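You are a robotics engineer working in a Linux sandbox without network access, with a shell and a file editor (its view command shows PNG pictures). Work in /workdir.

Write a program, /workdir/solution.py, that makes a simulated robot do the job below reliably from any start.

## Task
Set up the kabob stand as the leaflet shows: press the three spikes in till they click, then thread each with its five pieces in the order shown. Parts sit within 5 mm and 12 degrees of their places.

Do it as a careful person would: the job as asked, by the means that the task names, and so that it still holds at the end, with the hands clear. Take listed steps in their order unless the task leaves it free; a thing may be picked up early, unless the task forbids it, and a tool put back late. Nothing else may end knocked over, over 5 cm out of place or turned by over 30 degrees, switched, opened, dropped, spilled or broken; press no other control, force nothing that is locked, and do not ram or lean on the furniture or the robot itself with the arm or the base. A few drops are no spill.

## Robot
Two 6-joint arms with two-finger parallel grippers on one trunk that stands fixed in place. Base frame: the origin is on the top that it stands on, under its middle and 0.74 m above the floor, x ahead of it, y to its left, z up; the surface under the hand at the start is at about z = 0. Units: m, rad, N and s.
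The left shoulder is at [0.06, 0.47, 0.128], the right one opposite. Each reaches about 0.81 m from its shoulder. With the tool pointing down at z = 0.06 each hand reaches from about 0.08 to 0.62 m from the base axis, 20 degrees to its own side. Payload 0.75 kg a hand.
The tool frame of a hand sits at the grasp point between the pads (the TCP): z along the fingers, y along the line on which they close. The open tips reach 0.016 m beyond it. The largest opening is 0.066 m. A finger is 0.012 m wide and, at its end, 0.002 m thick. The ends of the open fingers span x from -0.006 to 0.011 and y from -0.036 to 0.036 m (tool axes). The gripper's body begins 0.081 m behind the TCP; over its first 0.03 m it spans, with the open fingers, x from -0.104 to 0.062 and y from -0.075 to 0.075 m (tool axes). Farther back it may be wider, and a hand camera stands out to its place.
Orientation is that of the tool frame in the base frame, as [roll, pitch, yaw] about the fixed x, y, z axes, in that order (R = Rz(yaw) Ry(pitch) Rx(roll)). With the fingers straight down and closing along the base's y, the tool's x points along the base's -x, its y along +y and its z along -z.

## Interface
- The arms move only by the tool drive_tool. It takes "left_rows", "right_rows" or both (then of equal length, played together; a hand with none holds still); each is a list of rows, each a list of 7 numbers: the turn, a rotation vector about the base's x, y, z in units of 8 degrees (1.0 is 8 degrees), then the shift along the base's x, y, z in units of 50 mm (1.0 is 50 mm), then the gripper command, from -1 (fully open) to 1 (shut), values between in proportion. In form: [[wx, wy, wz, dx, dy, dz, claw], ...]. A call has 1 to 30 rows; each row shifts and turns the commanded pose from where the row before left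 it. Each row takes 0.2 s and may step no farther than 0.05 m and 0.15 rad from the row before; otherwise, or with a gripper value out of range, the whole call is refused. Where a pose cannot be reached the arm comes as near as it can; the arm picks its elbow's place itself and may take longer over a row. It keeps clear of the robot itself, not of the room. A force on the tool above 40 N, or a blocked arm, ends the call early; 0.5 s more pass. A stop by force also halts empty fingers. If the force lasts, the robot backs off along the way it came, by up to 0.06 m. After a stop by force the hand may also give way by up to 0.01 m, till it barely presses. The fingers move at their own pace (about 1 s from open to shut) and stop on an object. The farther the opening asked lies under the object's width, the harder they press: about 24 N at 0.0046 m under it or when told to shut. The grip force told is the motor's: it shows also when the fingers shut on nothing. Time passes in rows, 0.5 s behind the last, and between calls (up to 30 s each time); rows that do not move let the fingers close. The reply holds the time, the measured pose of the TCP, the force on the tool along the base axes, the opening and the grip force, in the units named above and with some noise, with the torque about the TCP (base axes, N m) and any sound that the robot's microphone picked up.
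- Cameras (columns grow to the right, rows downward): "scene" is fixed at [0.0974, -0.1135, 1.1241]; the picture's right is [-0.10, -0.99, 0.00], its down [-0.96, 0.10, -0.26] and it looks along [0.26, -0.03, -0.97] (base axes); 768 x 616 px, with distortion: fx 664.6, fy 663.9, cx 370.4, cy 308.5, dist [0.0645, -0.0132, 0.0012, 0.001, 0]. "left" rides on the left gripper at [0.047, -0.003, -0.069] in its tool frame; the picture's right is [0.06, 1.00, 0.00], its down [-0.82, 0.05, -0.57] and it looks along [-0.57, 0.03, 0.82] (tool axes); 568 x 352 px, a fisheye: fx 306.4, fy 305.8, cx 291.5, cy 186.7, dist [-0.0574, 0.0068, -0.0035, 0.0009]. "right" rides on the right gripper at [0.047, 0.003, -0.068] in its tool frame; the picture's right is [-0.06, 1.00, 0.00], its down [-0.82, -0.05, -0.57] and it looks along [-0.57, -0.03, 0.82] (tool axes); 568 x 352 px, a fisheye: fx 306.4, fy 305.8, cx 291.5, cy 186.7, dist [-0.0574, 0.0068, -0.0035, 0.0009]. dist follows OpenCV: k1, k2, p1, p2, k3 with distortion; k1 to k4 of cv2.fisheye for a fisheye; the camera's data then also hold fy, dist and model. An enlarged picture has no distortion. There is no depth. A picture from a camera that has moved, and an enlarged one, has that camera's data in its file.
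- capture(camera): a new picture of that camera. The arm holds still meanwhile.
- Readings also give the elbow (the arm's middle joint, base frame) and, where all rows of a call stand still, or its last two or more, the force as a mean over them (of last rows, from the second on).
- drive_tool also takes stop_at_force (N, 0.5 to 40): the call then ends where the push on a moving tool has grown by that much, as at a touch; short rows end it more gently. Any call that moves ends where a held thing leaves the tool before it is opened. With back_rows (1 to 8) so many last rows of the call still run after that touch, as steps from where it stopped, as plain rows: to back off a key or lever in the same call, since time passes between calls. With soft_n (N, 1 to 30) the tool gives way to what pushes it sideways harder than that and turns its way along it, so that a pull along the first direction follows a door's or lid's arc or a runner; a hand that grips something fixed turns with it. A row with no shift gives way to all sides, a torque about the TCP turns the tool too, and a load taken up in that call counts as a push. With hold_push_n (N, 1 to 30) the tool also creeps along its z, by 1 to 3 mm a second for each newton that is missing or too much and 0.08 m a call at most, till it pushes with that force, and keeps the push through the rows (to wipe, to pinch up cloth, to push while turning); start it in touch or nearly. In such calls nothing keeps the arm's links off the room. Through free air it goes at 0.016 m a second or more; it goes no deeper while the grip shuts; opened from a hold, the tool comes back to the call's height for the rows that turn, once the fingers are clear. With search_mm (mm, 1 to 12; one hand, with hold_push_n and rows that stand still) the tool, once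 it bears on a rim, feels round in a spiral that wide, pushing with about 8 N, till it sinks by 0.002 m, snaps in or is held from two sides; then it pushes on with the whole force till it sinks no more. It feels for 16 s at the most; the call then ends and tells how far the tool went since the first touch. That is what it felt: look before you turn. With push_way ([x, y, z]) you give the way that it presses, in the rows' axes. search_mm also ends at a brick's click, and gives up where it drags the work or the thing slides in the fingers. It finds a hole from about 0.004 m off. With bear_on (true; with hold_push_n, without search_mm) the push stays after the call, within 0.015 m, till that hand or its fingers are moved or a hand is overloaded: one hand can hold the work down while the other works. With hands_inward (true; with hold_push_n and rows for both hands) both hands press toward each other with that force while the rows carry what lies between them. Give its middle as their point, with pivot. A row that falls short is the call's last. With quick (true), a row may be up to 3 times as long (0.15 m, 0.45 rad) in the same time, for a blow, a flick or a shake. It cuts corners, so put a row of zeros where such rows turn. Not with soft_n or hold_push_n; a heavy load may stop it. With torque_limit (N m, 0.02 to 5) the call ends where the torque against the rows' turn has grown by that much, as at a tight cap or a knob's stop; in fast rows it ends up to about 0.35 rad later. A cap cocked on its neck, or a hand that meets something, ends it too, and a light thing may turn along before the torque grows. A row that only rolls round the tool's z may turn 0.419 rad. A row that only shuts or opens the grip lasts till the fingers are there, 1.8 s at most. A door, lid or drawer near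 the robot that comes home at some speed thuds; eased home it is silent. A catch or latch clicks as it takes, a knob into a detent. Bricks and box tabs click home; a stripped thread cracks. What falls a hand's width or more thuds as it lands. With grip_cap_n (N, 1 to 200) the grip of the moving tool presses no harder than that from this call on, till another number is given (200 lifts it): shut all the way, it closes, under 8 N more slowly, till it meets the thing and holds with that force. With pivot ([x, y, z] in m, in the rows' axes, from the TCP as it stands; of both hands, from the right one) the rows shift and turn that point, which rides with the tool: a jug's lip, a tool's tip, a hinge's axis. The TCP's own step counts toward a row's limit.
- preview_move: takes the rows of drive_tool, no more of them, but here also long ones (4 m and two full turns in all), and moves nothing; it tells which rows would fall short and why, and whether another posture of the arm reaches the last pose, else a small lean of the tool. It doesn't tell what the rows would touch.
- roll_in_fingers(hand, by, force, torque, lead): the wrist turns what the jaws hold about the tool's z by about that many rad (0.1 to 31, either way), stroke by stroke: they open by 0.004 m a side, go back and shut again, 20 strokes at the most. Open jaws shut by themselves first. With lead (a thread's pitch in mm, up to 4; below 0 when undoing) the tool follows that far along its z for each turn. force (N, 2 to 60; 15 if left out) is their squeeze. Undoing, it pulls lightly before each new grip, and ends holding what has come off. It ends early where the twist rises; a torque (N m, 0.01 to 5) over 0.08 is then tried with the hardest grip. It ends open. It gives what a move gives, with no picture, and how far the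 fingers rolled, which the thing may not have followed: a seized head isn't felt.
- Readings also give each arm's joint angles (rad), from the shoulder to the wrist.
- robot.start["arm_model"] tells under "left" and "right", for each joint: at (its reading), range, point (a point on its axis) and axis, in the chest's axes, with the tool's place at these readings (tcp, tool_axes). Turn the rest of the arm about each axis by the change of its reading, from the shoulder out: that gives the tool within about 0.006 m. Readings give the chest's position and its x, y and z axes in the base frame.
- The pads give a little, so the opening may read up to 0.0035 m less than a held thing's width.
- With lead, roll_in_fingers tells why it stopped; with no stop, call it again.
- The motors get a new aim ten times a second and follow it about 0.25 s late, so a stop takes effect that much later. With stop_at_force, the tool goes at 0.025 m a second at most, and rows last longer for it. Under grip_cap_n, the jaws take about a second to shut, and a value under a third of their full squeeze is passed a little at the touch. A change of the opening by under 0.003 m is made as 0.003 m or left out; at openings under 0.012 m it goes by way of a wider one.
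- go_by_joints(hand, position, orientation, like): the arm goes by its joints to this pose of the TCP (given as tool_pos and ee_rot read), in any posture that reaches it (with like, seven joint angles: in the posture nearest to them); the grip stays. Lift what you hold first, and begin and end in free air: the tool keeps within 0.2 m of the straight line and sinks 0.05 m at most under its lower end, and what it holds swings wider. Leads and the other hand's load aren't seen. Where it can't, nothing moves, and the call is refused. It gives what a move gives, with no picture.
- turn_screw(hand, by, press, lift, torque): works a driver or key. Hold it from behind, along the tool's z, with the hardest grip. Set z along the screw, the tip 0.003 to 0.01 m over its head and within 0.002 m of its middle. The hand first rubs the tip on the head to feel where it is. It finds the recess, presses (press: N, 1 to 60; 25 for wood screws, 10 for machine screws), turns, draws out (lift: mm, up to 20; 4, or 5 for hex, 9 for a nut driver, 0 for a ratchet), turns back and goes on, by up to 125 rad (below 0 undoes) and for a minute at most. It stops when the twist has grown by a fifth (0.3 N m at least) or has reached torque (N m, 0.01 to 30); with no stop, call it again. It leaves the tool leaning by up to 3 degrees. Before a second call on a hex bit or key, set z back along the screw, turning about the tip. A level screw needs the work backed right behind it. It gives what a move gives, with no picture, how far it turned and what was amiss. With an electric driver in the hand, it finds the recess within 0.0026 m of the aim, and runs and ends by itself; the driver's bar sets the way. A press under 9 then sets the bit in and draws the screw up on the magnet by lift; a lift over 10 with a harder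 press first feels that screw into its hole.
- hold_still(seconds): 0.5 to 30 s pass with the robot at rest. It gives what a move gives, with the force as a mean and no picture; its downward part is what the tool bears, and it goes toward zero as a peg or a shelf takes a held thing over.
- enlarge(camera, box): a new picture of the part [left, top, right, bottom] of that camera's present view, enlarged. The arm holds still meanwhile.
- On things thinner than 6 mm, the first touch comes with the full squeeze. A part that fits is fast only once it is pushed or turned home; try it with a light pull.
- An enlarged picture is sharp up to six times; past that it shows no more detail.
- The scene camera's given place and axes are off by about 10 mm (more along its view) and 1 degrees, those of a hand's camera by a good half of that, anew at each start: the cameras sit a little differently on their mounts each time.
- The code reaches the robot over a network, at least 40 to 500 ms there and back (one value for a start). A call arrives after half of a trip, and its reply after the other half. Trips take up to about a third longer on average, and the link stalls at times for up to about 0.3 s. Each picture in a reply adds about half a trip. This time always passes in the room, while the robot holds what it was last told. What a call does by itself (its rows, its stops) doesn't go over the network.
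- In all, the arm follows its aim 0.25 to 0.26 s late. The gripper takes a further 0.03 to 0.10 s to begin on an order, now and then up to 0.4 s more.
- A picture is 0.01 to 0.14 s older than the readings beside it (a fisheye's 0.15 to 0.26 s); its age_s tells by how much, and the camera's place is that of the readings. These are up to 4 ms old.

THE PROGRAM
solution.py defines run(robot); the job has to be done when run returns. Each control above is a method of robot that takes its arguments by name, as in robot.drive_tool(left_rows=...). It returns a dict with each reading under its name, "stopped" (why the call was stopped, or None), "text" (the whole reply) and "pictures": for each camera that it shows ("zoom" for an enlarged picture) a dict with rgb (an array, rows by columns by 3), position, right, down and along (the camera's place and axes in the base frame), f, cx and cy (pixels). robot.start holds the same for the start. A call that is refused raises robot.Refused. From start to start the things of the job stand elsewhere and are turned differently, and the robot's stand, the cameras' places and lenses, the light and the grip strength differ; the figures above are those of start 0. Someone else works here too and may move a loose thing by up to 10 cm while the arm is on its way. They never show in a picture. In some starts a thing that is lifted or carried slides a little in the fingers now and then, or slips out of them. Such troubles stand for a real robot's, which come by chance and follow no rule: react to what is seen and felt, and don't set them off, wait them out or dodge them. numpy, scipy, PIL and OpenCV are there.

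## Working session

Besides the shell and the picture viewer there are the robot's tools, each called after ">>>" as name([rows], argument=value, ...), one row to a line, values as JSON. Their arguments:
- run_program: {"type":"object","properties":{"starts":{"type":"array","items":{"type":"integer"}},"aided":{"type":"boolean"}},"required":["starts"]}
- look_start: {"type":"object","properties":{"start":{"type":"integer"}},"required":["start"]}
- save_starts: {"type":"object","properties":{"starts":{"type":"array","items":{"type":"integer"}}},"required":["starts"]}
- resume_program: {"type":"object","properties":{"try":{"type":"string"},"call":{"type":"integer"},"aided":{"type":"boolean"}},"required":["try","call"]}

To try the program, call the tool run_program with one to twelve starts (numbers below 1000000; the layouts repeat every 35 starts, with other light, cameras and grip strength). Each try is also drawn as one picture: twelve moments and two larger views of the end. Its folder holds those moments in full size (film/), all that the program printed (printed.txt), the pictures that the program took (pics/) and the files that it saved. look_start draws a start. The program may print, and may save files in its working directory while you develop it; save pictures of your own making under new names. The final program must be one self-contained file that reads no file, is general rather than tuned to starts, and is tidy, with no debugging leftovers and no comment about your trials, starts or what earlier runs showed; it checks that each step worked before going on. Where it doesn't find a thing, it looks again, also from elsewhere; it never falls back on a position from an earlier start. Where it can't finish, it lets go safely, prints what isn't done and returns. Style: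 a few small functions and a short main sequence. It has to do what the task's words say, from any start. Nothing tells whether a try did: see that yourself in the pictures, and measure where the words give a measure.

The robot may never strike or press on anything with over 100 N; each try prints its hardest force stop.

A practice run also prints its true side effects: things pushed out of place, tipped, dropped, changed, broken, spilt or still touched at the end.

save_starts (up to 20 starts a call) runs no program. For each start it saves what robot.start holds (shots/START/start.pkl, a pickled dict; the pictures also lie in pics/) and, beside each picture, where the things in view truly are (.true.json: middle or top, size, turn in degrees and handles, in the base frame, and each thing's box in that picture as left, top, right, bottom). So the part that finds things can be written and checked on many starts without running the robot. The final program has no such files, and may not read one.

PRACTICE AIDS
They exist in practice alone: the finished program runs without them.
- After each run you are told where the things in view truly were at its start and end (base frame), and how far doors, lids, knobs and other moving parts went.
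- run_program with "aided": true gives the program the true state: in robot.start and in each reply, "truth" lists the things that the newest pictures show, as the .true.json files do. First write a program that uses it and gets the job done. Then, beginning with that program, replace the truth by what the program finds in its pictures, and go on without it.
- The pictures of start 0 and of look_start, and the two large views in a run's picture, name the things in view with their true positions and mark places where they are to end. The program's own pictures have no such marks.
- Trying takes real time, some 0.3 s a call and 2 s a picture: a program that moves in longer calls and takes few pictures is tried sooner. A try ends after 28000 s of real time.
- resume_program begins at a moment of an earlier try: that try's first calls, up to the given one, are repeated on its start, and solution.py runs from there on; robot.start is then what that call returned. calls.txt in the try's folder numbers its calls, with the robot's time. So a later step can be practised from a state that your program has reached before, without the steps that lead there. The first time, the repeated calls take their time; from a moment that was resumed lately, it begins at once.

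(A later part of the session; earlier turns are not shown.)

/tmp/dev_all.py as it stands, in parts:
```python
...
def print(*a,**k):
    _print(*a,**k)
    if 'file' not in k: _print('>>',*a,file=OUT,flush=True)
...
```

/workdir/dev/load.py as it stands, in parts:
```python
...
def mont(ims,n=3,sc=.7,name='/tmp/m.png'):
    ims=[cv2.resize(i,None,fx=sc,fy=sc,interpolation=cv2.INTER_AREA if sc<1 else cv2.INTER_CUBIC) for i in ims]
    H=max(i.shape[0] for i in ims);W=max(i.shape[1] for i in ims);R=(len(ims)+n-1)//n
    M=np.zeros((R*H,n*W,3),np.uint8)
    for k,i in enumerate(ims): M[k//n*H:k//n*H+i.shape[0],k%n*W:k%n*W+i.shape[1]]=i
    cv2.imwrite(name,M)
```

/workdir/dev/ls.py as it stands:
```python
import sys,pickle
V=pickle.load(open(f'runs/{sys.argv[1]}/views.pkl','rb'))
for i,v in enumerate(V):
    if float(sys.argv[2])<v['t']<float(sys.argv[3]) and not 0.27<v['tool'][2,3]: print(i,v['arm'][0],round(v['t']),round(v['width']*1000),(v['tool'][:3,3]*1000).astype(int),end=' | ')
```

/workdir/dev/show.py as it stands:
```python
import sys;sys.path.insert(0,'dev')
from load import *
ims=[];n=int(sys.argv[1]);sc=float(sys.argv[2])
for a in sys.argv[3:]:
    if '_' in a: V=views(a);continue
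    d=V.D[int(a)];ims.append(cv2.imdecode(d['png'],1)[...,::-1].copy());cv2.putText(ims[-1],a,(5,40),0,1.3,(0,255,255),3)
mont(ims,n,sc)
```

```bash
cd /workdir && cat src/20_view.py src/26_pieces.py
```

```text
# ---------------------------------------------------------------- pictures

USUAL_WOOD = np.float32([0.33, -0.42, 4.6])


def camera_pose(picture):
    axes = np.c_[picture["right"], picture["down"], picture["along"]]
    return pose(picture["position"], Rotation.from_matrix(axes).as_matrix())


def sample(image, pixels):
    return cv2.remap(image, np.float32(pixels), None, cv2.INTER_LINEAR, borderMode=cv2.BORDER_REPLICATE)


def colours(rgb):
    """Each pixel as log(R/G), log(B/G) and log brightness."""
    logs = np.log(cv2.GaussianBlur(np.float32(rgb), (0, 0), 0.8) + 6)
    return np.dstack([logs[..., 0] - logs[..., 1], logs[..., 2] - logs[..., 1], logs.mean(2)])


def rgb_of(colour):
    logs = np.float32([colour[0], 0, colour[1]])
    return np.exp(logs - logs.mean() + colour[2]) - 6


def radiance(rgb):
    """Undoes the camera's tone curve."""
    y = (np.clip(rgb, 0, 255) / 255) ** 2.2
    return y / (1 - 0.7 * y)


def wood_colour(rgb):
    """The colour of the worktop in a picture, which tells the light and the camera's cast."""
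    pixels, wood = colours(rgb).reshape(-1, 3)[::7], USUAL_WOOD
    for width in (0.25, 0.1, 0.06, 0.06):
        wood = np.median(np.r_[[wood], pixels[norm((pixels - wood) * [1, 1, 0.25], axis=1) < width]], 0)
    return wood


class View:
    """An enlarged picture, brought to the usual exposure, with its colours relative to the worktop's."""

    def __init__(self, picture, wood):
        self.rgb = np.float32(picture["rgb"])
        light = radiance(self.rgb) * radiance(rgb_of(USUAL_WOOD)) / radiance(rgb_of(wood))
        self.hue = colours(255 * (light / (1 + 0.7 * light)) ** (1 / 2.2)) - USUAL_WOOD
        self.edgy = np.maximum(self.hue, np.float32([-9, -0.7, -9])) * np.float32([1, 1, 0.4])
        self.not_blue = np.clip(self.hue[..., 0] - self.hue[..., 1] + 0.74, -1, 0.1)
        self.f, self.middle = picture["f"], np.array([picture["cx"], picture["cy"]])
        self.T = self.told = camera_pose(picture)
        self.unhide()

    def unhide(self):
        self.free = np.pad(np.ones(np.array(self.rgb.shape[:2]) - 6, np.float32), 3)
        return self

    def hide(self, points):
        """Mark what a convex thing with these corners covers."""
        cv2.fillConvexPoly(self.free, cv2.convexHull(np.int32(self.pixels(points).clip(-30000, 30000))), 0)

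    def pixels(self, points):
        X = at(inv(self.T), points)
        return X[..., :2] / np.maximum(X[..., 2:], 1e-3) * self.f + self.middle

    def rays(self, pixels):
        d = (np.asarray(pixels) - self.middle) / self.f
        return unit(np.concatenate([d, np.ones_like(d[..., :1])], -1)) @ self.T[:3, :3].T

    def on_level(self, pixels, z):
        d = self.rays(pixels)
        return self.T[:3, 3] + d * (z - self.T[2, 3]) / d[..., 2:]

    @property
    def target(self):
        """The place on the table that lies in the middle of the picture."""
        return self.on_level(np.array(self.free.shape[::-1]) / 2, 0)

    def shows(self, points):
        q = self.pixels(points)
        return sample(self.free, q.reshape(-1, q.shape[-2], 2)).reshape(q.shape[:-1]) > 0.99

    def scale(self, point):
        """Pixels per metre at a point."""
        return self.f / max(at(inv(self.T), point)[2], 0.02)


def outline(view, T, part, count):
    """Points spread round the outline of a convex part, and the outward normals of their pixels."""
    q = view.pixels(at(T, part))
    a = cv2.convexHull(np.float32(q), returnPoints=False)[:, 0]
    b = np.roll(a, -1)
    lengths = norm(q[b] - q[a], axis=1)
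    ends = np.cumsum(lengths)
    s = (np.arange(count) + 0.5) / count * ends[-1]
    k = np.searchsorted(ends, s)
    share = ((ends[k] - s) / lengths[k])[:, None]
    return part[a[k]] * share + part[b[k]] * (1 - share), unit(q[b] - q[a])[k] @ [[0, -1], [1, 0]]


def steps(image, contrast, pixels, normals, reach, breadth):
    """Offset along each normal at which the image, averaged over some breadth, falls most, and how clearly (0 to 1)."""
    t = np.linspace(-1.5, 1.5, 37) * reach
    lines, across = pixels[:, None] + normals[:, None] * t[:, None], normals[:, None] @ [[0, 1], [-1, 0]]
    profiles = [sample(image, lines + across * s * breadth) for s in (-0.5, -0.25, 0, 0.25, 0.5)]
    grain = np.median(norm(np.atleast_3d(profiles[1] - profiles[2])[:, ::4], axis=2))
    kernel = np.r_[np.linspace(0.3, 1, 5), 0, -np.linspace(1, 0.3, 5)][None] / 3.25
    fall = cv2.filter2D(sum(profiles) / 5, -1, kernel, borderType=cv2.BORDER_REPLICATE)
    fall = fall if fall.ndim == 2 else norm(fall, axis=2)
    k = (fall * np.exp(-0.3 * (t / reach) ** 2))[:, 5:-5].argmax(1) + 5
    before, best, after = (fall[np.arange(len(k)), k + d] for d in (-1, 0, 1))
    between = np.clip((after - before) / np.maximum(2 * (2 * best - before - after), 1e-6), -1, 1)
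    return t[k] + between * (t[1] - t[0]), np.clip(best / max(contrast, 3 * grain), 0, 1)


def fit(edges_at, start, spread, reaches):
    """Refine a pose until its edges lie on those in the pictures; also gives the share that do.

    edges_at(T) lists (view, image, contrast, model points, normals); spread is the prior's width."""
    x = np.zeros(6)
    for reach in reaches:
        found, seen, clear = [], [], []
        for view, image, contrast, points, normals in edges_at(nudged(start, x)):
            world = at(nudged(start, x), points)
            q, scale = view.pixels(world), view.scale(world.mean(0))
            offset, clarity = steps(image, contrast, q, normals, max(reach * scale, 3), 0.0025 * scale)
            seen += list(view.shows(world))
            clear += list(clarity)
            found.append((view, points, normals, q + normals * offset[:, None], scale))
        weight = np.multiply(seen, clear)

        def misses(y):
            T = nudged(start, y)
            return np.concatenate([((v.pixels(at(T, p)) - q) * n).sum(1) / s for v, p, n, q, s in found])

        for width in (reach, reach / 2, reach / 4, reach / 4):
            miss = misses(x)
            slope = np.array([misses(x + d) - miss for d in np.eye(6) * 1e-4]).T / 1e-4
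            w = weight / (1 + (miss / width) ** 2) ** 2 / 0.001 ** 2
            prior = 1 / np.square(spread)
            x -= np.linalg.solve(slope.T * w @ slope + np.diag(prior), slope.T @ (w * miss) + prior * x)
    return nudged(start, x), np.mean(weight * (abs(misses(x)) < 0.0008)) / max(np.mean(seen), 0.6)


def grid(middle, half, cell):
    steps_ = np.arange(-half, half, cell)
    return middle + np.stack(np.meshgrid(steps_, steps_, [0.0], indexing="ij"), -1)[:, :, 0]


def ring_mean(image, inner, outer, cell):
    n = int(outer / cell) + 1
    d = np.hypot(*np.mgrid[-n:n + 1, -n:n + 1]) * cell
    kernel = np.float32((d >= inner) & (d < outer))
    return cv2.filter2D(image, -1, kernel / kernel.sum())


def socket_score(hue, cell):
    redness = np.clip(hue[..., 0] - hue[..., 1] + 0.74, -0.7, 0.1)
    return ring_mean(redness, 0.006, 0.010, cell) - ring_mean(redness, 0.012, 0.017, cell) \
        - 2 * np.maximum(ring_mean(redness, 0.013, 0.028, cell), -0.15) - 0.3


def collar_score(hue, cell):
    rack = np.exp(-(((hue[..., :2] - [-0.13, -0.04]) / [0.08, 0.13]) ** 2).sum(-1) / 2) * (hue[..., 2] > -0.5)
    grey = np.clip(hue[..., 1] / 0.2, 0, 1) * (abs(hue[..., 0] + hue[..., 1]) < 0.2)
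    return np.minimum(ring_mean(np.float32(grey), 0.005, 0.012, cell), ring_mean(np.float32(rack), 0.015, 0.024, cell))


def find_row(views, middle, half, score_of, gap, slack):
    """Three round things in a row across the table, right to left, and how clearly they show."""
    cell = 0.002
    points = grid(middle, half, cell)
    seen = [view.shows(points) for view in views]
    scores = [score_of(sample(view.hue, view.pixels(points)), cell) for view in views]
    score = np.sum(np.multiply(seen, scores), 0) / np.maximum(np.sum(seen, 0), 1)
    n = int(slack / cell)
    loose = cv2.dilate(score, np.ones((2 * n + 1, 2 * n + 1)))
    best = (-9, None)
    for angle in np.radians(np.arange(45, 136, 3)):
        d = np.round(level(angle)[:2] * gap / cell).astype(int)
        three = np.array([loose, np.roll(loose, d, (0, 1)), np.roll(loose, -d, (0, 1))])
        total = (three.min(0) + three.mean(0)) / 2
        k = np.array(np.unravel_index(total.argmax(), total.shape))
        best = max(best, (total.max(), [k - d, k, k + d]), key=lambda b: b[0])
    row = []
    for i, j in best[1]:
        near = (abs(np.indices(score.shape) - np.array([i, j])[:, None, None]) <= n + 1).all(0)
        row.append(points[np.unravel_index(np.where(near, score, -9).argmax(), score.shape)])
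    return np.array(row), best[0]


def fit_socket(view, starts, image):
    """The middle of a socket's top, and the agreement."""
    rim = np.r_[circle(SOCKET_R), circle(SOCKET_R, -0.001)]
    T, agreement = max((fit(lambda T: [(view, image, 0.1, *outline(view, T, rim, 40))], pose(start),
                            [0.01] * 3 + [0.03] * 3, (0.004, 0.002, 0.001)) for start in starts), key=lambda found: found[1])
    return T[:3, 3], agreement


def wheel(radius, height):
    return np.r_[circle(radius, height / 2), circle(radius, -height / 2)]


def ball(radius, height):
    return np.concatenate([circle(np.sqrt(radius ** 2 - z ** 2), z, 32) for z in np.linspace(-0.5, 0.5, 11) * height])


BODY = {"zucchini": wheel(0.021, 0.02), "onion": wheel(0.02, 0.017), "meatball": ball(0.019, 0.032),
        "tomato": ball(0.0175, 0.029), "paneer": lattice((0.029, 0.029, 0.025), 1)}
BALLS = ("meatball", "tomato")
SQUASH = 0.87  # share of its width that a meatball keeps in the grip
# per kind: typical colours (see colours()) relative to the worktop, each with its spread; pale ones bleach in bright light
TINTS = {"zucchini": [(-0.24, -0.2, 0.3, 0.09, 0.17, 0.55), (-0.45, -0.35, -0.8, 0.12, 0.2, 0.6),
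                      (-0.32, 0.1, 0.72, 0.05, 0.15, 0.3)],
         "onion": [(-0.1, 0.43, 0.3, 0.09, 0.08, 0.5), (0.4, 0.6, -0.8, 0.25, 0.15, 0.6),
                   (-0.22, 0.5, 0.72, 0.08, 0.07, 0.3)],
         "meatball": [(0.28, 0.19, -0.25, 0.13, 0.11, 0.5)],
         "tomato": [(0.05, -0.9, -0.2, 0.13, 0.35, 0.7), (-0.2, -0.35, 0.45, 0.09, 0.2, 0.3)],
         "paneer": [(-0.22, 0.23, 0.5, 0.06, 0.08, 0.4), (-0.14, 0.12, 0.25, 0.045, 0.05, 0.3),
                    (-0.29, 0.37, 0.7, 0.05, 0.06, 0.3)],
         "paper": [(-0.22, 0.25, 0.3, 0.08, 0.1, 0.5), (-0.29, 0.37, 0.7, 0.05, 0.06, 0.3)]}


def half_height(kind):
    return BODY[kind][:, 2].max()


def likeness(hue, kind):
    hue = np.maximum(hue, np.float32([-9, -0.9, -9]))
    return np.max([np.exp(-0.35 * (((hue - t[:3]) / t[3:]) ** 2).sum(-1)) for t in np.float32(TINTS[kind])], 0)


def blobs(view, kind, middle, half):
    """Places on the table where a patch of a piece's size has its colour."""
    cell = 0.0025
    points = grid(np.r_[middle[:2], half_height(kind) + 0.007], half, cell)
    seen = np.float32(view.shows(points) & (unit(view.T[:3, 3] - points)[..., 2] > 0.55))
    like = likeness(sample(view.hue, view.pixels(points)), kind) * seen
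    inner, outer = (ring_mean(like, *ring, cell) / np.maximum(ring_mean(seen, *ring, cell), 0.7)
                    for ring in ((0, 0.016), (0.028, 0.036)))
    score = inner - outer
    peaks = (score == cv2.dilate(score, np.ones((15, 15)))) & (score > 0.15) & (ring_mean(seen, 0, 0.022, cell) > 0.7)
    return points[peaks][np.argsort(-score[peaks])[:6]]


def piece_edges(view, kind, T, squash=np.eye(3)):
    """A piece's outline and the outlines of its flat faces that the camera sees."""
    body, eye = BODY[kind] @ T[:3, :3].T @ squash @ T[:3, :3], at(inv(T), view.T[:3, 3])
    if kind == "meatball" and squash[1, 1] == 1:
        return [(view, view.hue[..., 0] + view.hue[..., 1], 0.12, *outline(view, T, body, 60))]
    parts = [(body, 60)]
    for axis in {"paneer": (0, 1, 2), "zucchini": (2,), "onion": (2,)}.get(kind, ()):
        end = body[:, axis].max() * np.sign(eye[axis])
        if abs(unit(eye - np.eye(3)[axis] * end)[axis]) > 0.2 and abs(eye[axis]) > abs(end):
            parts.append((body[abs(body[:, axis] - end) < 0.001], 24))
    return [(view, view.edgy, 0.1, *outline(view, T, *part)) for part in parts]


def hole_darkness(view, kind, place, attitudes, squash=np.eye(3)):
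    """For each attitude, how much darker than its rim the near end of the hole shows in green light."""
    facing = attitudes[:, :, 2] @ unit(view.T[:3, 3] - place)
    rings = np.r_[circle(0.001, 0, 8), circle(0.0025, 0, 16), circle(0.0075, 0, 24)] + half_height(kind) * UP
    rings = rings - np.outer(facing ** 2, np.arange(48) < 24)[..., None] * 0.003 * (kind in BALLS) * UP
    points = place + rings @ attitudes.transpose(0, 2, 1) @ squash * np.sign(facing)[:, None, None]
    light = sample(view.hue, view.pixels(points)) @ [-1 / 3, -1 / 3, 1]
    darkness = np.percentile(light[:, 24:], 25, axis=1) - np.sort(light[:, :24])[:, 6:].mean(1)
    return darkness * (abs(facing) > 0.35) * (view.shows(points).mean(1) > 0.7)


def spread_axes(count):
    """Attitudes whose z axes are spread evenly over the upper half of a sphere."""
    return np.array([turn(level(2.4 * i) * np.arccos(1 - i / count)) for i in range(count)])


def fit_piece(views, kind, start, spread):
    """A piece's pose near a first guess, and how well that agrees with the pictures (0 to 1)."""
    T, share = fit(lambda T: sum((piece_edges(view, kind, T) for view in views), []), start, np.repeat(spread, 3),
                   (0.006, 0.004, 0.002, 0.001))
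    inside = at(T, np.multiply.outer((0.4, 0.6, 0.8), BODY[kind][::len(BODY[kind]) // 8 + 1]))
    return T, share * min(np.mean([likeness(sample(view.hue, view.pixels(inside)), kind) for view in views]) / 0.25, 1)


def best_fit(views, kind, starts, spread=(0.015, 0.3)):
    """Of several fits the likeliest: with a dark hole, upright rather than not, and not sunk into the table."""
    def merit(found):
        T, agreement = found
        darkness = max(hole_darkness(view, kind, T[:3, 3], T[None, :3, :3])[0] for view in views)
        sunk = max(-0.004 - at(T, BODY[kind])[:, 2].min(), 0)
        return agreement + 0.3 * np.clip(darkness, 0, 0.4) + 0.04 * (abs(T[2, 2]) > 0.99) - 15 * sunk

    return max((fit_piece(views, kind, start, spread) for start in starts), key=merit)


def upright_guesses(view, kind, place):
    yaws = (0, 0.5, 1) if kind == "paneer" else (0,)
    ray = view.pixels(place)
    return [pose(view.on_level(ray, half_height(kind) + z), turn(UP * a)) for a in yaws for z in (0, 0.012)]


def turn_to_hole(view, kind, T):
    """A ball's pose with its axis through the darkest spot, and how dark that is."""
    attitudes = spread_axes(1500)
    darkness = hole_darkness(view, kind, T[:3, 3], attitudes)
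    return pose(T[:3, 3], attitudes[darkness.argmax()]), darkness.max()


def pose_of_piece(views, kind, place):
    """Search for the way a piece lies; gives its pose and its agreement with the pictures."""
    T, agreement = best_fit(views, kind, upright_guesses(views[-1], kind, place))
    if agreement < 0.9:
        turned = [pose(T[:3, 3], R @ turn(UP * a)) for R in spread_axes(16) for a in (0, 0.8)[:1 + (kind == "paneer")]]
        T, agreement = best_fit(views, kind, [T] + turned + upright_guesses(views[-1], kind, T[:3, 3]))
    if kind == "paneer":
        return best_fit(views, kind, [pose(T[:3, 3], np.roll(T[:3, :3], k, 1)) for k in range(3)])
    return T, agreement
```

```bash
cd /workdir && ls runs/038_start1159/ runs/038_start1159/pics | head -40; python3 - <<'P'
import sys;sys.path.insert(0,'dev')
from load import *
import glob
fs=sorted(glob.glob('runs/038_start1159/pics/*zoom*.png'))
print(len(fs))
ims=[cv2.imread(f) for f in fs[:18]]
mont(ims,5,0.4)
P
```

```text
runs/038_start1159/:
calls.txt
drives.txt
film
film.png
log.txt
pics
printed.txt
solution.py
views.pkl

runs/038_start1159/pics:
000_left.json
000_left.png
000_right.json
000_right.png
000_scene.json
000_scene.png
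004_zoom.json
004_zoom.png
007_zoom.json
007_zoom.png
010_zoom.json
010_zoom.png
014_zoom.json
014_zoom.png
016_zoom.json
016_zoom.png
020_zoom.json
020_zoom.png
022_zoom.json
022_zoom.png
027_zoom.json
027_zoom.png
029_zoom.json
029_zoom.png
034_zoom.json
034_zoom.png
036_zoom.json
036_zoom.png
17
```

View /tmp/m.png

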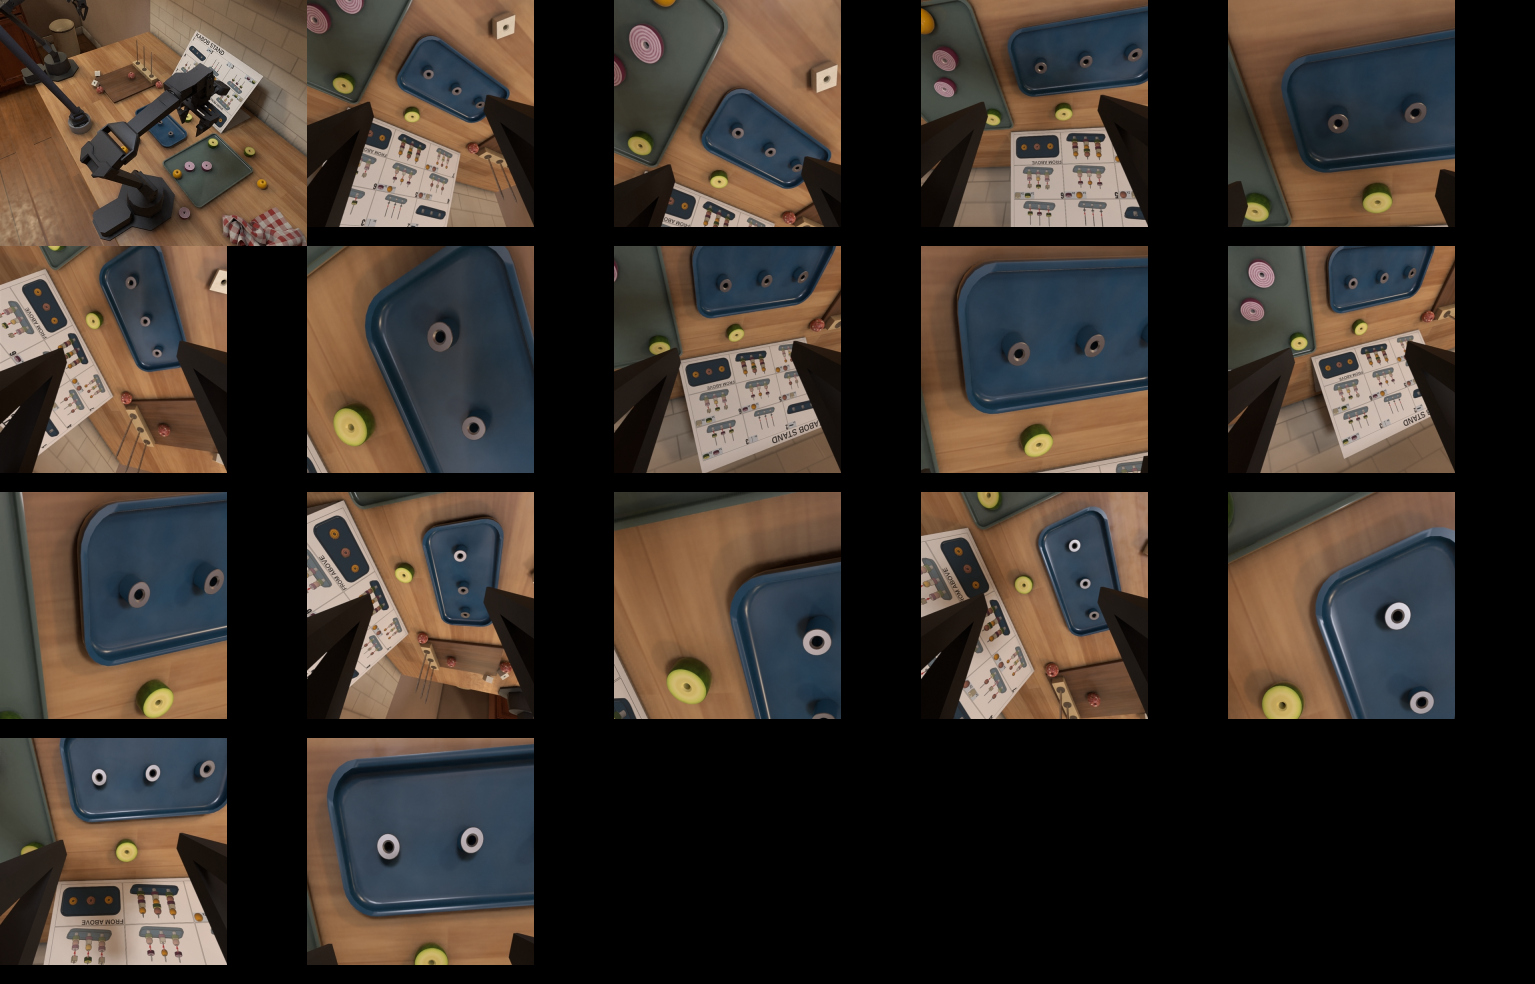

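```bash
cd /workdir && grep -n "PIECE 3\|PIECE 1 1" runs/038_start1151/log.txt | head; awk '/PIECE 3 0/{f=1} f' runs/038_start1151/log.txt | cut -c1-140 | head -120
```

```text
73:PIECE 1 1 paneer right [108.  34.   0.] direct 823.8
143:PIECE 3 0 paneer right [34. 25.  0.] direct 1286.7
154:PIECE 3 1 zucchini right [-47.  20.   0.] direct 1353.7
166:PIECE 3 2 paneer left [-47. -36.   0.] direct 1430.0
179:PIECE 3 2 paneer left [-47. -35.  -0.] direct 1522.2
192:PIECE 3 2 paneer left [-46. -36.   0.] direct 1611.8
PIECE 3 0 paneer right [34. 25.  0.] direct 1286.7
  pregrasp [ 2.3 -1.2  1. ] 1.0
  grip [-0.4  1.  -1.6] 0.0277 4.7
  in hand [-1.2 -0.6  0.7] [-0.1 -0.7  0.1] 0.89 0.0277
  in hand [0.1 0.6 0.8] [-0.  -0.2  0. ] 0.86 0.0277
  in hand [-0.3  0.  -0.2] [-0.1 -0.2  0. ] 0.88 0.0277
  tip [-0.7 -1.2  1.3] 0.95
  thread right [15. 24. -0.] drop 0.01
  in hand [-0.2 -0.2  0.6] [-0.  -0.3 -0.1] 0.86 0.0277
  seated [-0.6  1.5 -0.9] [ 0.  -0.1  0.7] 0.95
  inspect right zucchini 1 [ 0.397 -0.576  0.011] [0.01 0.   1.  ] 1.0 1
PIECE 3 1 zucchini right [-47.  20.   0.] direct 1353.7
  pregrasp [-2.1 -2.1  3.4] 1.0
  grip [-1.7  0.7 -1.1] 0.039 4.5
  in hand [-1.1 -0.1  0.1] [-0.1 -0.3  0. ] 0.98 0.039
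  in hand [-2.3 -1.5  0.5] [-0.1  0.6  0. ] 1.0 0.039
  in hand [-0.4 -0.1  0. ] [-0.  -0.3  0. ] 1.0 0.039
  tip [0.2 0.9 2.1] 0.97
  thread right [75. 20. -1.] drop 0.002
  in hand [-0.8 -0.4  0.8] [-0.1 -0.   0. ] 1.0 0.0378
  seated [ 0.3  2.7 -1.6] [-0.7  0.1 -0.4] 0.98
  inspect left paneer 1 [0.163 0.298 0.019] [ 0.68 -0.74 -0.  ] 0.96 1
  inspect left paneer 2 [0.165 0.298 0.013] [-0.68  0.73  0.01] 0.97 1
PIECE 3 2 paneer left [-47. -36.   0.] direct 1430.0
  pregrasp [ 1.1 -1.3 -0.1] 1.0
  grip [-1.5  1.1 -1.3] 0.0277 4.8
  in hand [-0.2  0.8  1.2] [0.1 2.5 0. ] 1.0 0.0277
  in hand [0.8 0.7 1.5] [ 0.2  0.2 -0.1] 0.89 0.0277
  in hand [-0.1 -0.2  0. ] [ 0.1  0.6 -0. ] 0.91 0.0277
  tip [-1.3 -0.5  0.8] 0.59
>> the spike is not where it was
  seated [-4.7  1.4 -0.2] [-3.   3.5 -6.8] 0.11
  seated [-1.7  3.4 -0.7] [ 3.2 -0.8  6. ] 0.07
  seated [-0.1 -1.2 -2.8] [-1.9  6.2 -5.2] 0.09
  inspect left paneer 1 [0.169 0.293 0.02 ] [-0.31  0.39  0.86] 0.7 1
  inspect left paneer 2 [0.166 0.297 0.013] [-0.69  0.73  0.01] 0.96 1
PIECE 3 2 paneer left [-47. -35.  -0.] direct 1522.2
  pregrasp [ 1.  -1.2 -0.5] 1.0
  grip [-0.3  0.4 -1.3] 0.0277 5.4
  in hand [-0.3  1.1  0.9] [0.1 2.6 0. ] 1.0 0.0277
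  in hand [0.5 0.1 1.8] [ 0.1 -0.6 -0.1] 0.91 0.0277
  in hand [ 0.5 -0.  -0.2] [ 0.   1.1 -0. ] 0.88 0.0277
  tip [-1.6  0.6  1.5] 0.49
>> the spike is not where it was
  seated [-4.5  1.7 -0.6] [-2.4  2.6 -6.5] 0.2
  seated [-3.3  0.5 -1.8] [ 0.2  3.8 -0.9] 0.15
  seated [-0.1 -0.7 -2.9] [-1.7  5.3 -4.8] 0.09
  inspect left paneer 1 [0.169 0.298 0.03 ] [ 0.68 -0.71  0.15] 0.73 1
  inspect left paneer 2 [0.166 0.295 0.013] [-0.69  0.72  0.01] 0.96 1
PIECE 3 2 paneer left [-46. -36.   0.] direct 1611.8
  pregrasp [ 1.1 -0.9 -0.3] 1.0
  grip [-0.5 -0.5 -0.5] 0.0277 5.6
  in hand [-0.3  0.7  1.2] [0.1 2.7 0. ] 1.0 0.0277
  in hand [0.4 0.3 0.8] [ 0.  -1.7  0. ] 0.9 0.0277
  in hand [0.  0.2 1. ] [0.  1.1 0. ] 0.91 0.0277
  tip [ 0.9 -8.5  0.3] 0.66
  thread left [-76.  57.   1.] drop 0.01
  in hand [-2.1 -1.5  1. ] [-0.1  0.3 -0.1] 0.72 0.0277
  seated [-2.   1.2  0.1] [-5.1  3.4  0.5] 0.4
  seated [ 6.5  2.2 -3.2] [ 4.7 -6.3  3.5] 0.22
  seated [ 0.1 -0.5 -3.6] [-0.6  0.9  2. ] 0.12
  inspect left paneer 1 [0.163 0.294 0.026] [ 0.07 -0.    1.  ] 0.0 1
  inspect left paneer 2 [0.167 0.296 0.025] [ 0.01 -0.27  0.96] 0.02 1
  inspect left paneer 2 [0.163 0.294 0.012] [0.12 0.01 0.99] 0.03 1
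>> a paneer is not where it was seen; looking again
  inspect right paneer 1 [ 0.378 -0.093  0.018] [0.01 0.02 1.  ] 0.0 1
  inspect right paneer 2 [ 0.366 -0.105  0.018] [ 0.8   0.6  -0.01] 0.16 1
  inspect right paneer 2 [ 0.357 -0.108  0.028] [-0.11 -0.1  -0.99] 0.68 1
>> no paneer is seen that can be taken; looking again
  inspect right paneer 1 [ 0.519 -0.357  0.025] [-0.43  0.3   0.85] 0.75 1
  inspect right paneer 2 [ 0.529 -0.36   0.007] [ 0.79 -0.01  0.62] 0.58 1
  inspect right paneer 2 [ 0.519 -0.357  0.021] [-0.87 -0.06  0.48] 0.56 1
>> no paneer is seen that can be taken; looking again
  inspect left paneer 1 [0.527 0.032 0.022] [ 0.37  0.91 -0.21] 0.57 1
  inspect left paneer 2 [0.526 0.032 0.02 ] [ 0.9  -0.01  0.43] 0.5 1
  inspect left paneer 2 [0.534 0.032 0.016] [0.05 0.04 1.  ] 0.48 1
>> a paneer is not where it was seen; looking again
  inspect right paneer 1 [ 0.515 -0.358  0.031] [ 0.46 -0.29 -0.84] 0.75 1
  inspect right paneer 2 [ 0.523 -0.362  0.017] [ 0.08  0.99 -0.06] 0.59 1
  inspect right paneer 2 [ 0.515 -0.357  0.022] [-0.36 -0.88  0.31] 0.61 1
>> no paneer is seen that can be taken; looking again
  inspect right paneer 1 [ 0.518 -0.359  0.027] [-0.09 -0.97  0.24] 0.73 1
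  inspect right paneer 2 [ 0.522 -0.359  0.015] [-0.86  0.01 -0.52] 0.58 1
  inspect right paneer 2 [ 0.514 -0.358  0.026] [-0.85  0.21  0.48] 0.59 1
>> stopped: no paneer is seen that can be taken
>> not done at the right socket: tomato
>> not done at the middle socket: meatball
>> not done at the left socket: paneer, tomato
```

```bash
cd /workdir && python3 dev/ls.py 038_start1151 1430 1760
```

```text
165 l 1441 42 [168 295  59] | 166 l 1454 28 [168 295  84] | 167 l 1464 28 [358 -57 225] | 168 l 1469 28 [326 -64 227] | 169 l 1499 42 [238 110 242] | 170 l 1503 42 [332 180 246] | 171 l 1509 42 [147  99 247] | 172 l 1514 66 [170 301 243] | 173 l 1516 66 [170 302 243] | 174 l 1520 66 [180 382 247] | 175 l 1522 66 [180 382 247] | 176 l 1533 41 [169 294  59] | 177 l 1546 28 [170 291  83] | 178 l 1555 28 [360 -58 231] | 179 l 1559 28 [324 -64 228] | 180 l 1589 42 [238 111 244] | 181 l 1593 42 [332 180 245] | 182 l 1599 42 [147  99 249] | 183 l 1604 66 [170 303 243] | 184 l 1606 66 [170 303 243] | 185 l 1610 66 [182 384 248] | 186 l 1612 66 [182 384 247] | 187 l 1621 44 [169 291  58] | 188 l 1634 28 [170 290  85] | 189 l 1644 28 [359 -55 230] | 190 l 1648 28 [326 -64 226] | 191 l 1662 28 [325 -71 173] | 192 l 1676 42 [244 104 263] | 193 l 1680 42 [336 174 248] | 194 l 1686 42 [146  98 250] | 195 l 1691 66 [167 289 245] | 196 l 1692 66 [167 289 245] | 197 l 1697 66 [181 383 246] | 198 l 1698 66 [181 383 245] | 199 l 1706 66 [ 90 262 245] | 200 l 1707 66 [ 90 262 245] | 
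```

```bash
cd /workdir && python3 dev/show.py 3 0.85 038_start1151 167 168 178 189 190 191
```

```text
(no output)
```

View /tmp/m.png

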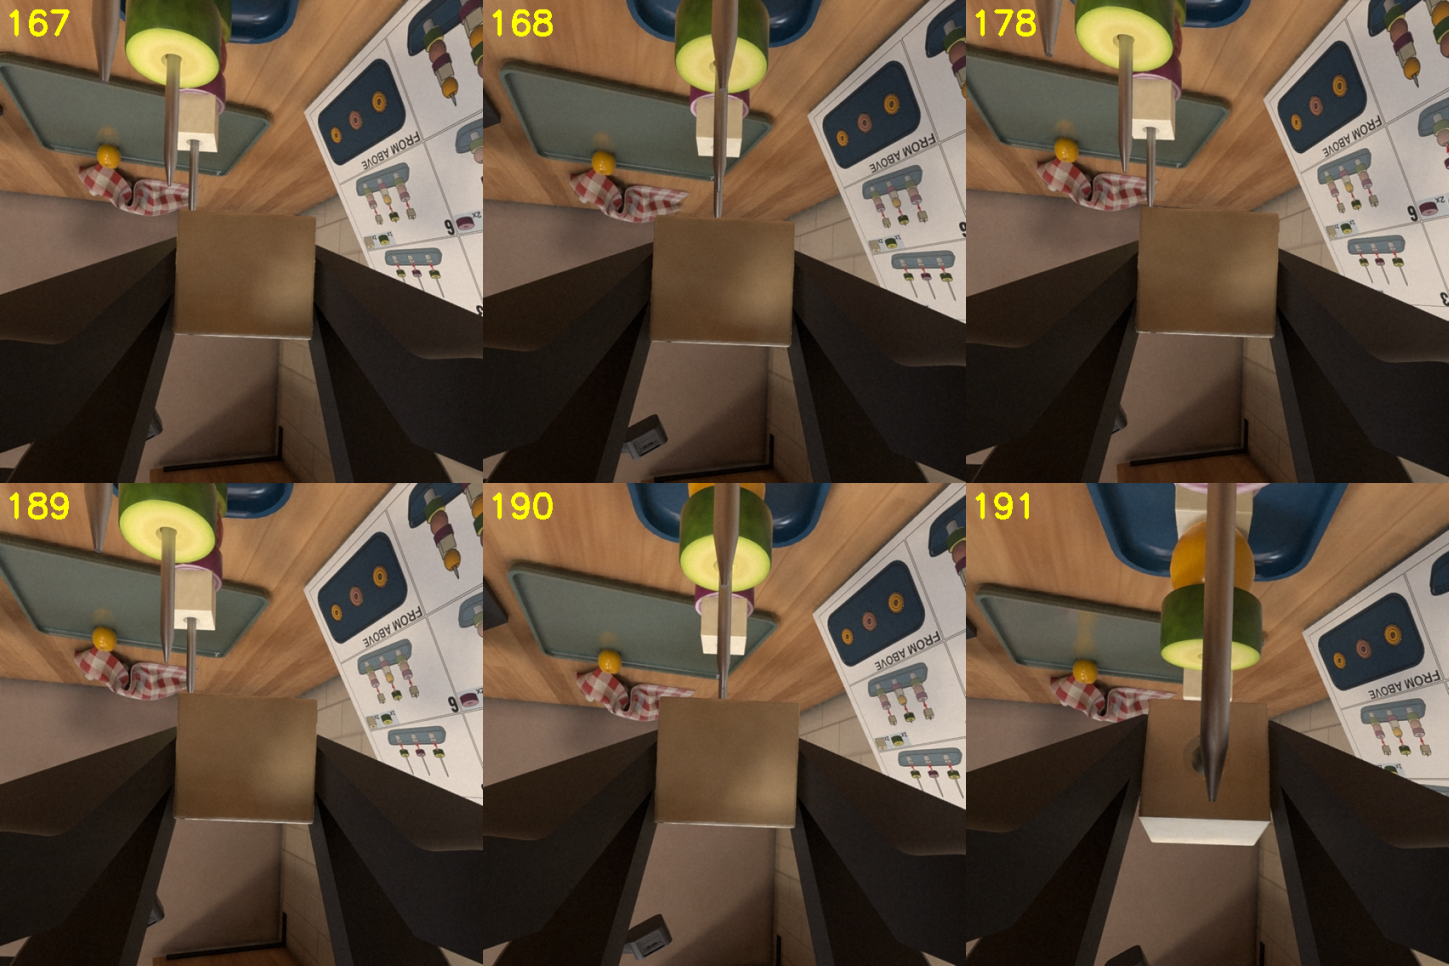

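```bash
cd /workdir && grep -n "paneer\|>>" runs/038_start1148/log.txt | cut -c1-130 | head -50
```

```text
78:  inspect left paneer 1 [0.267 0.511 0.024] [ 0.01 -0.02  1.  ] 1.0 1
79:PIECE 1 1 paneer left [106.  34.  -0.] direct 1039.0
138:  inspect left paneer 1 [0.249 0.308 0.012] [-0.  0.  1.] 0.96 1
139:PIECE 3 0 paneer left [-44.  20.   0.] direct 1543.0
151:  inspect left paneer 1 [0.253 0.316 0.027] [-0.13 -0.03  0.99] 0.01 1
152:  inspect left paneer 2 [0.253 0.313 0.017] [-0.09  0.06  0.99] 0.0 1
153:  inspect left paneer 2 [0.254 0.306 0.012] [-0.04 -0.01  1.  ] 0.0 1
154:>> a paneer is not where it was seen; looking again
155:  inspect left paneer 1 [0.567 0.366 0.022] [0.88 0.02 0.47] 0.75 1
156:  inspect left paneer 2 [0.568 0.367 0.02 ] [ 0.86 -0.03  0.51] 0.61 1
157:  inspect left paneer 1 [0.346 0.535 0.024] [-0.  0.  1.] 0.96 1
158:PIECE 3 0 paneer left [43. 25.  0.] direct 1765.4
179:>> no paneer is seen that can be taken; looking again
180:  inspect left paneer 1 [0.569 0.37  0.024] [0.96 0.01 0.28] 0.74 1
181:  inspect left paneer 2 [0.577 0.37  0.016] [0.04 0.07 1.  ] 0.55 1
182:  inspect left paneer 2 [0.575 0.372 0.02 ] [-0.18  0.98  0.09] 0.58 1
183:PIECE 3 2 paneer left [ 3. 36. -6.] relay 2035.4
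185:>> the paneer has moved
186:  inspect left paneer 1 [0.569 0.37  0.024] [0.96 0.01 0.26] 0.74 1
187:  inspect left paneer 2 [0.576 0.37  0.017] [0.05 0.07 1.  ] 0.55 1
188:  inspect left paneer 2 [0.574 0.371 0.02 ] [-0.17  0.98  0.09] 0.6 1
189:>> no paneer is seen that can be taken; looking again
190:  inspect left paneer 1 [0.568 0.369 0.024] [0.96 0.02 0.27] 0.75 1
191:  inspect left paneer 2 [0.576 0.37  0.017] [0.04 0.05 1.  ] 0.54 1
192:  inspect left paneer 2 [0.575 0.372 0.02 ] [ 0.18 -0.98 -0.09] 0.58 1
193:PIECE 3 2 paneer left [ 2. 27. -4.] relay 2205.7
195:>> the paneer has moved
196:  inspect left paneer 1 [0.569 0.369 0.023] [0.97 0.01 0.26] 0.74 1
197:  inspect left paneer 2 [0.569 0.367 0.023] [-0.45  0.29  0.84] 0.59 1
198:  inspect left paneer 2 [0.575 0.372 0.02 ] [-0.18  0.98  0.09] 0.59 1
199:>> no paneer is seen that can be taken; looking again
200:  inspect left paneer 1 [0.457 0.494 0.081] [ 0.98 -0.02  0.19] 0.58 1
201:  inspect left paneer 2 [0.485 0.497 0.026] [-0.07  0.01  1.  ] 0.29 1
202:  inspect left paneer 2 [0.479 0.481 0.031] [-0.15  0.02  0.99] 0.38 1
203:>> a paneer is not where it was seen; looking again
204:  inspect left paneer 1 [0.564 0.372 0.028] [-0.38 -0.05  0.92] 0.74 1
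205:  inspect left paneer 2 [0.575 0.369 0.018] [ 0.99 -0.02 -0.1 ] 0.57 1
206:  inspect left paneer 2 [0.575 0.372 0.02 ] [-0.18  0.98  0.09] 0.6 1
207:PIECE 3 2 paneer left [ 1. 47.  3.] direct 2499.4
209:>> the paneer has moved
210:  inspect left paneer 1 [0.568 0.369 0.024] [0.96 0.01 0.28] 0.74 1
211:  inspect left paneer 2 [0.576 0.37  0.017] [0.06 0.07 1.  ] 0.53 1
212:  inspect left paneer 2 [0.574 0.372 0.02 ] [-0.18  0.98  0.09] 0.6 1
213:PIECE 3 2 paneer left [ 2. 28. -6.] relay 2547.1
215:>> the paneer has moved
216:  inspect left paneer 1 [0.568 0.369 0.024] [0.96 0.01 0.27] 0.74 1
217:  inspect left paneer 2 [0.568 0.367 0.021] [ 0.85 -0.05  0.52] 0.55 1
218:  inspect left paneer 2 [0.575 0.372 0.02 ] [-0.18  0.98  0.09] 0.59 1
219:PIECE 3 2 paneer left [ 2. 27. -5.] relay 2594.9
221:>> the paneer has moved
```

```bash
cd /workdir && sed -n 138,180p runs/038_start1148/log.txt | cut -c1-120; python3 dev/ls.py 038_start1148 1530 1680
```

```text
  inspect left paneer 1 [0.249 0.308 0.012] [-0.  0.  1.] 0.96 1
PIECE 3 0 paneer left [-44.  20.   0.] direct 1543.0
  pregrasp [ 0.1 -0.9  0.9] 0.94
  grip [ 1.2  0.3 -1.5] 0.0282 4.6
  in hand [-0.8 -0.5  0.3] [0.  0.1 0.1] 0.9 0.0282
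  in hand [1.  0.8 4.4] [ 0.1 -1.3 -0. ] 0.91 0.0282
  in hand [ 0.1 -0.1 -0.2] [ 0.1  0.1 -0. ] 0.88 0.0282
  tip [-0.   0.5  1.7] 0.95
  thread left [-5. 19.  0.] drop 0.01
  in hand [-0.1  0.3  0.1] [ 0.  -0.7  0. ] 0.88 0.0278
  seated [ 0.2 -0.8 -1.3] [-0.5  0.3 -0.1] 0.32
  seated [ 0.  -1.1 -1.3] [-0.4  0.4 -0.3] 0.46
  seated [ 0.2 -0.5 -1.4] [-0.3 -0.3  0.2] 0.27
  inspect left paneer 1 [0.253 0.316 0.027] [-0.13 -0.03  0.99] 0.01 1
  inspect left paneer 2 [0.253 0.313 0.017] [-0.09  0.06  0.99] 0.0 1
  inspect left paneer 2 [0.254 0.306 0.012] [-0.04 -0.01  1.  ] 0.0 1
>> a paneer is not where it was seen; looking again
  inspect left paneer 1 [0.567 0.366 0.022] [0.88 0.02 0.47] 0.75 1
  inspect left paneer 2 [0.568 0.367 0.02 ] [ 0.86 -0.03  0.51] 0.61 1
  inspect left paneer 1 [0.346 0.535 0.024] [-0.  0.  1.] 0.96 1
PIECE 3 0 paneer left [43. 25.  0.] direct 1765.4
  pregrasp [-0.4  0.6  2. ] 1.0
  grip [-0.8  1.8 -1.7] 0.0278 6.0
  in hand [-0.6  0.9  0.7] [ 0.2 -0.6 -0.1] 0.96 0.0278
  in hand [ 0.5 -0.6  0.4] [ 0.1  0.1 -0.1] 0.98 0.0278
  in hand [-0.1  0.3 -0.1] [ 0.1 -0.1 -0.1] 0.99 0.0278
  tip [-0.5  0.4  1.7] 0.96
  thread left [-4. 25.  0.] drop 0.01
  in hand [-0.2  0.3  0.1] [ 0.1  0.  -0. ] 0.97 0.0278
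  seated [-0.2  0.4  0.4] [ 0.7  0.4 -0.1] 0.64
  inspect left zucchini 1 [0.321 0.034 0.007] [ 0.01 -0.02  1.  ] 0.98 1
PIECE 3 1 zucchini left [-81.  20.   0.] direct 1844.2
  pregrasp [-0.5 -1.9  0.5] 1.0
  grip [-1.1  1.  -1.6] 0.0387 6.1
  in hand [-1.8 -1.  -0.2] [ 0.   0.7 -0. ] 1.0 0.0384
  in hand [0.6 0.4 0.2] [-0.  -0.2  0. ] 0.98 0.0384
  in hand [0.4 0.1 0. ] [-0.  -0.2  0. ] 1.0 0.0384
  tip [-0.2 -1.1  2.1] 0.99
  thread left [-65.  20.  -0.] drop 0.002
  in hand [-0.2  0.1  0. ] [-0.1  0.2  0. ] 1.0 0.0384
  seated [ 1.  -0.1 -0.2] [0.5 1.3 0.2] 0.97
>> no paneer is seen that can be taken; looking again
  inspect left paneer 1 [0.569 0.37  0.024] [0.96 0.01 0.28] 0.74 1
144 l 1536 53 [248 374 254] | 145 l 1541 66 [189 380 242] | 146 l 1543 66 [189 380 242] | 147 l 1552 42 [248 310  59] | 148 l 1565 28 [250 309  86] | 149 l 1575 28 [358 164 231] | 150 l 1580 28 [354 130 233] | 151 l 1593 28 [354 132 180] | 152 l 1610 42 [244 299 256] | 153 l 1614 42 [268 339 242] | 154 l 1620 42 [170 188 249] | 155 l 1626 66 [193 377 243] | 156 l 1628 66 [192 377 243] | 157 l 1634 66 [202 424 245] | 158 l 1636 66 [202 424 245] | 159 l 1644 66 [164 267 242] | 160 l 1646 66 [164 267 242] | 
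```

```bash
cd /workdir && python3 dev/show.py 3 0.85 038_start1148 152 153 154
```

```text
(no output)
```

View /tmp/m.png

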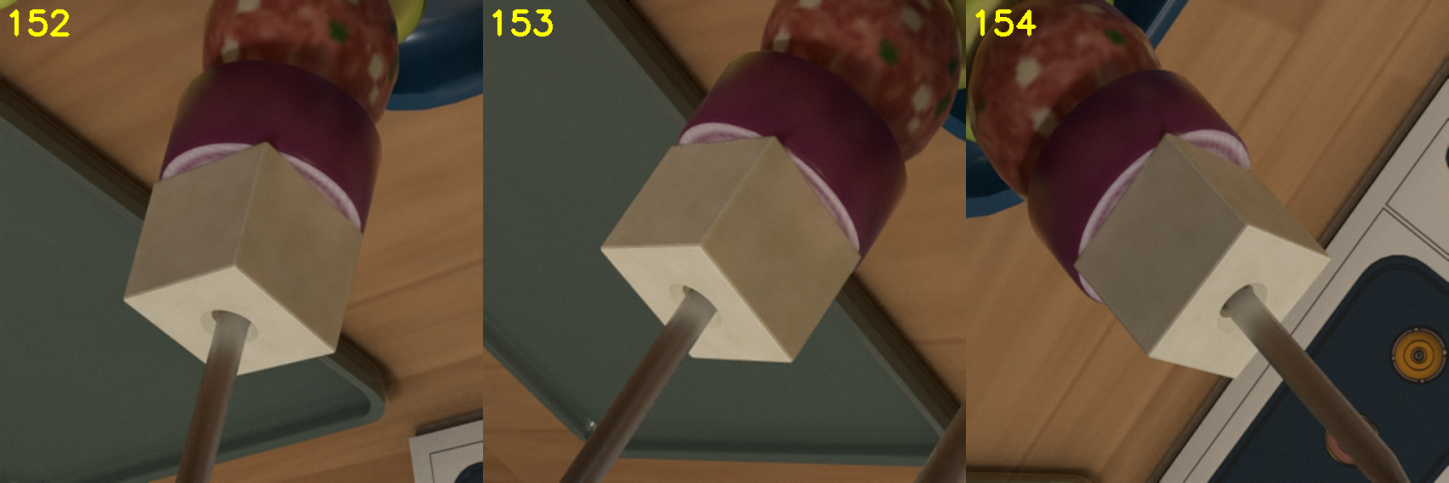

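```bash
cd /workdir && cat dev/far1.py | head -30; cat dev/restore.py | head -60; ls runs | tail -32 | tr '\n' ' '
```

```text
import sys;sys.path.insert(0,'dev')
from load import *
from solution import *
import types,time
np.set_printoptions(suppress=True,precision=3,linewidth=200)
def table_of(r):
    log=pickle.load(open(f'runs/{r}/log.pkl','rb'));robot=types.SimpleNamespace(start=log['start'])
    arms=Arm(robot,'left'),Arm(robot,'right');table=Table(arms,log['pan'])
    table.stacks,table.spots,table.fixtures=log['stacks'],log['spots'],log['fixtures']
    table.pieces=[Thing(*p) for p in log['pieces']];table.spikes=[Thing('spike',T) for T in log['spikes']]
    return table
if __name__=='__main__':
    t=table_of('027_start21');print(t.pan,t.stacks,[(p.kind,p.place) for p in t.pieces],len(t.spots))
    t.pieces=[];t.stacks=[['spike','zucchini','meatball'],['spike','onion','paneer'],['spike','zucchini','meatball']]
    puts=plan_puts(t,Thing('onion',pose()),t.seat(0,2));print([(p[1].name,round(p[0],1)) for p in puts])
    for x in (.6,.64,.68,.71,.74):
        s=''
        for y in (-.45,-.35,-.25,-.2,-.13,-.05):
            p=Thing('onion',pose([x,y,.0085]));t.pieces=[p];pl=plan_piece(t,p,puts)
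            s+=f' {"-" if not pl else pl.arm.name[0]+"DR"[not pl.direct]+str(int(np.degrees(angles_of(pl.tool)[1])))}({norm(p.place[:2]-[.06,-.47]):.2f})'
        print(x,s)
import re

VIEWS=[];TRUTH=[None];TAG=[""]
_enl=Arm.enlarge
def _enlarge(self,box):
    v=_enl(self,box)
    VIEWS.append(dict(arm=self.name,T=v.T,tool=self.tool,width=self.width,f=v.f,cx=v.middle[0],cy=v.middle[1],png=cv2.imencode('.png',np.uint8(v.rgb))[1],t=self.reply['t'],wood=np.median(self.woods[-5:],0),truth=TRUTH[0],tag=TAG[0]))
    v.index=len(VIEWS)-1
    return v
Arm.enlarge=_enlarge
_sih=see_in_hand
def see_in_hand(arm,kind,*a,**k):
    TAG[0]=(kind,arm.held)
    try: return _sih(arm,kind,*a,**k)
    finally: TAG[0]=''
def dump(): pickle.dump(VIEWS,open('views.pkl','wb'))
def restore(robot, folder):
    np.set_printoptions(suppress=True,linewidth=200,precision=4)
    log=pickle.load(open(f'/workdir/runs/{folder}/log.pkl','rb'))
    robot.start=log['start']
    arms=Arm(robot,'left'),Arm(robot,'right')
    r=robot.hold_still(seconds=.5)
    for a in arms:
        a.errors=log.get(a.name,a.errors);a.woods=log.get('woods',{}).get(a.name,a.woods);a.offset=log.get('offsets',{}).get(a.name,a.offset);a.take(r)
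    return arms,log
def st(a,tag=''):
    r=a.reply
    dbg(tag,a.tool[:3,3].round(4),np.degrees(angles_of(a.tool)).round(1),'F',r[a.name+'_wrist_force'],'w',a.width,r[a.name+'_grip_force'],r['stopped'] or '',*[l for l in r['text'].split('\n') if not l.startswith(('left_','right_','t:','chest','left joints','right joints'))])
def run(robot):
    try: main(robot)
    finally: dump()
_take=Arm.take
LOG=open('drives.txt','w')
def _take2(self,reply):
    _take(self,reply)
    if hasattr(self,'mount'):
        print(round(reply['t'],1),self.name[0],(self.told[:3,3]*1000).round(1),'lead','[0] [0]',self.force,self.width,reply[self.name+'_grip_force'],reply[self.name+'_joint angles'],reply['stopped'] or '',*[l for l in reply['text'].split('\n') if not re.match('left_|right_|t:|chest|left joints|right joints|stopped',l)],file=LOG,flush=True)
Arm.take=_take2
def save(table,name='table.pkl'):
    for t in table.pieces+table.spikes: t.view=None
    pickle.dump(dict(start=table.arms[0].robot.start,left=table.arms[0].errors,right=table.arms[1].errors,pan=table.pan,stacks=table.stacks,pieces=[(p.kind,p.T) for p in table.pieces],spikes=[p.T for p in table.spikes],spots=table.spots,woods={a.name:a.woods for a in table.arms},fixtures=table.fixtures,leaflet=table.leaflet,offsets={a.name:a.offset for a in table.arms}),open('log.pkl','wb'))
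def restore_table(robot,folder):
    arms,log=restore(robot,folder);table=Table(arms,log['pan'])
    table.stacks,table.spots,table.fixtures=log['stacks'],log['spots'],log['fixtures']
    table.leaflet=log.get('leaflet',np.array([[2.,0,0],[2,.1,0],[2,0,.1]]))
    table.pieces=[Thing(*p) for p in log['pieces']];table.spikes=[Thing('spike',T) for T in log['spikes']]
    return table
027_start18 027_start21 027_start29 027_start5 028_start0 029_start1071 029_start1075 029_start1079 029_start1081 030_start1071 031_start1106 031_start1114 032_start1110 032_start1111 032_start1112 032_start1116 032_start1119 032_start1124 033_start1111 033_start1116 033_start1133 033_start1138 034_start1133 035_start1138 036_start1133 037_start1133 038_start1146 038_start1148 038_start1151 038_start1155 038_start1159 038_start1163 
```

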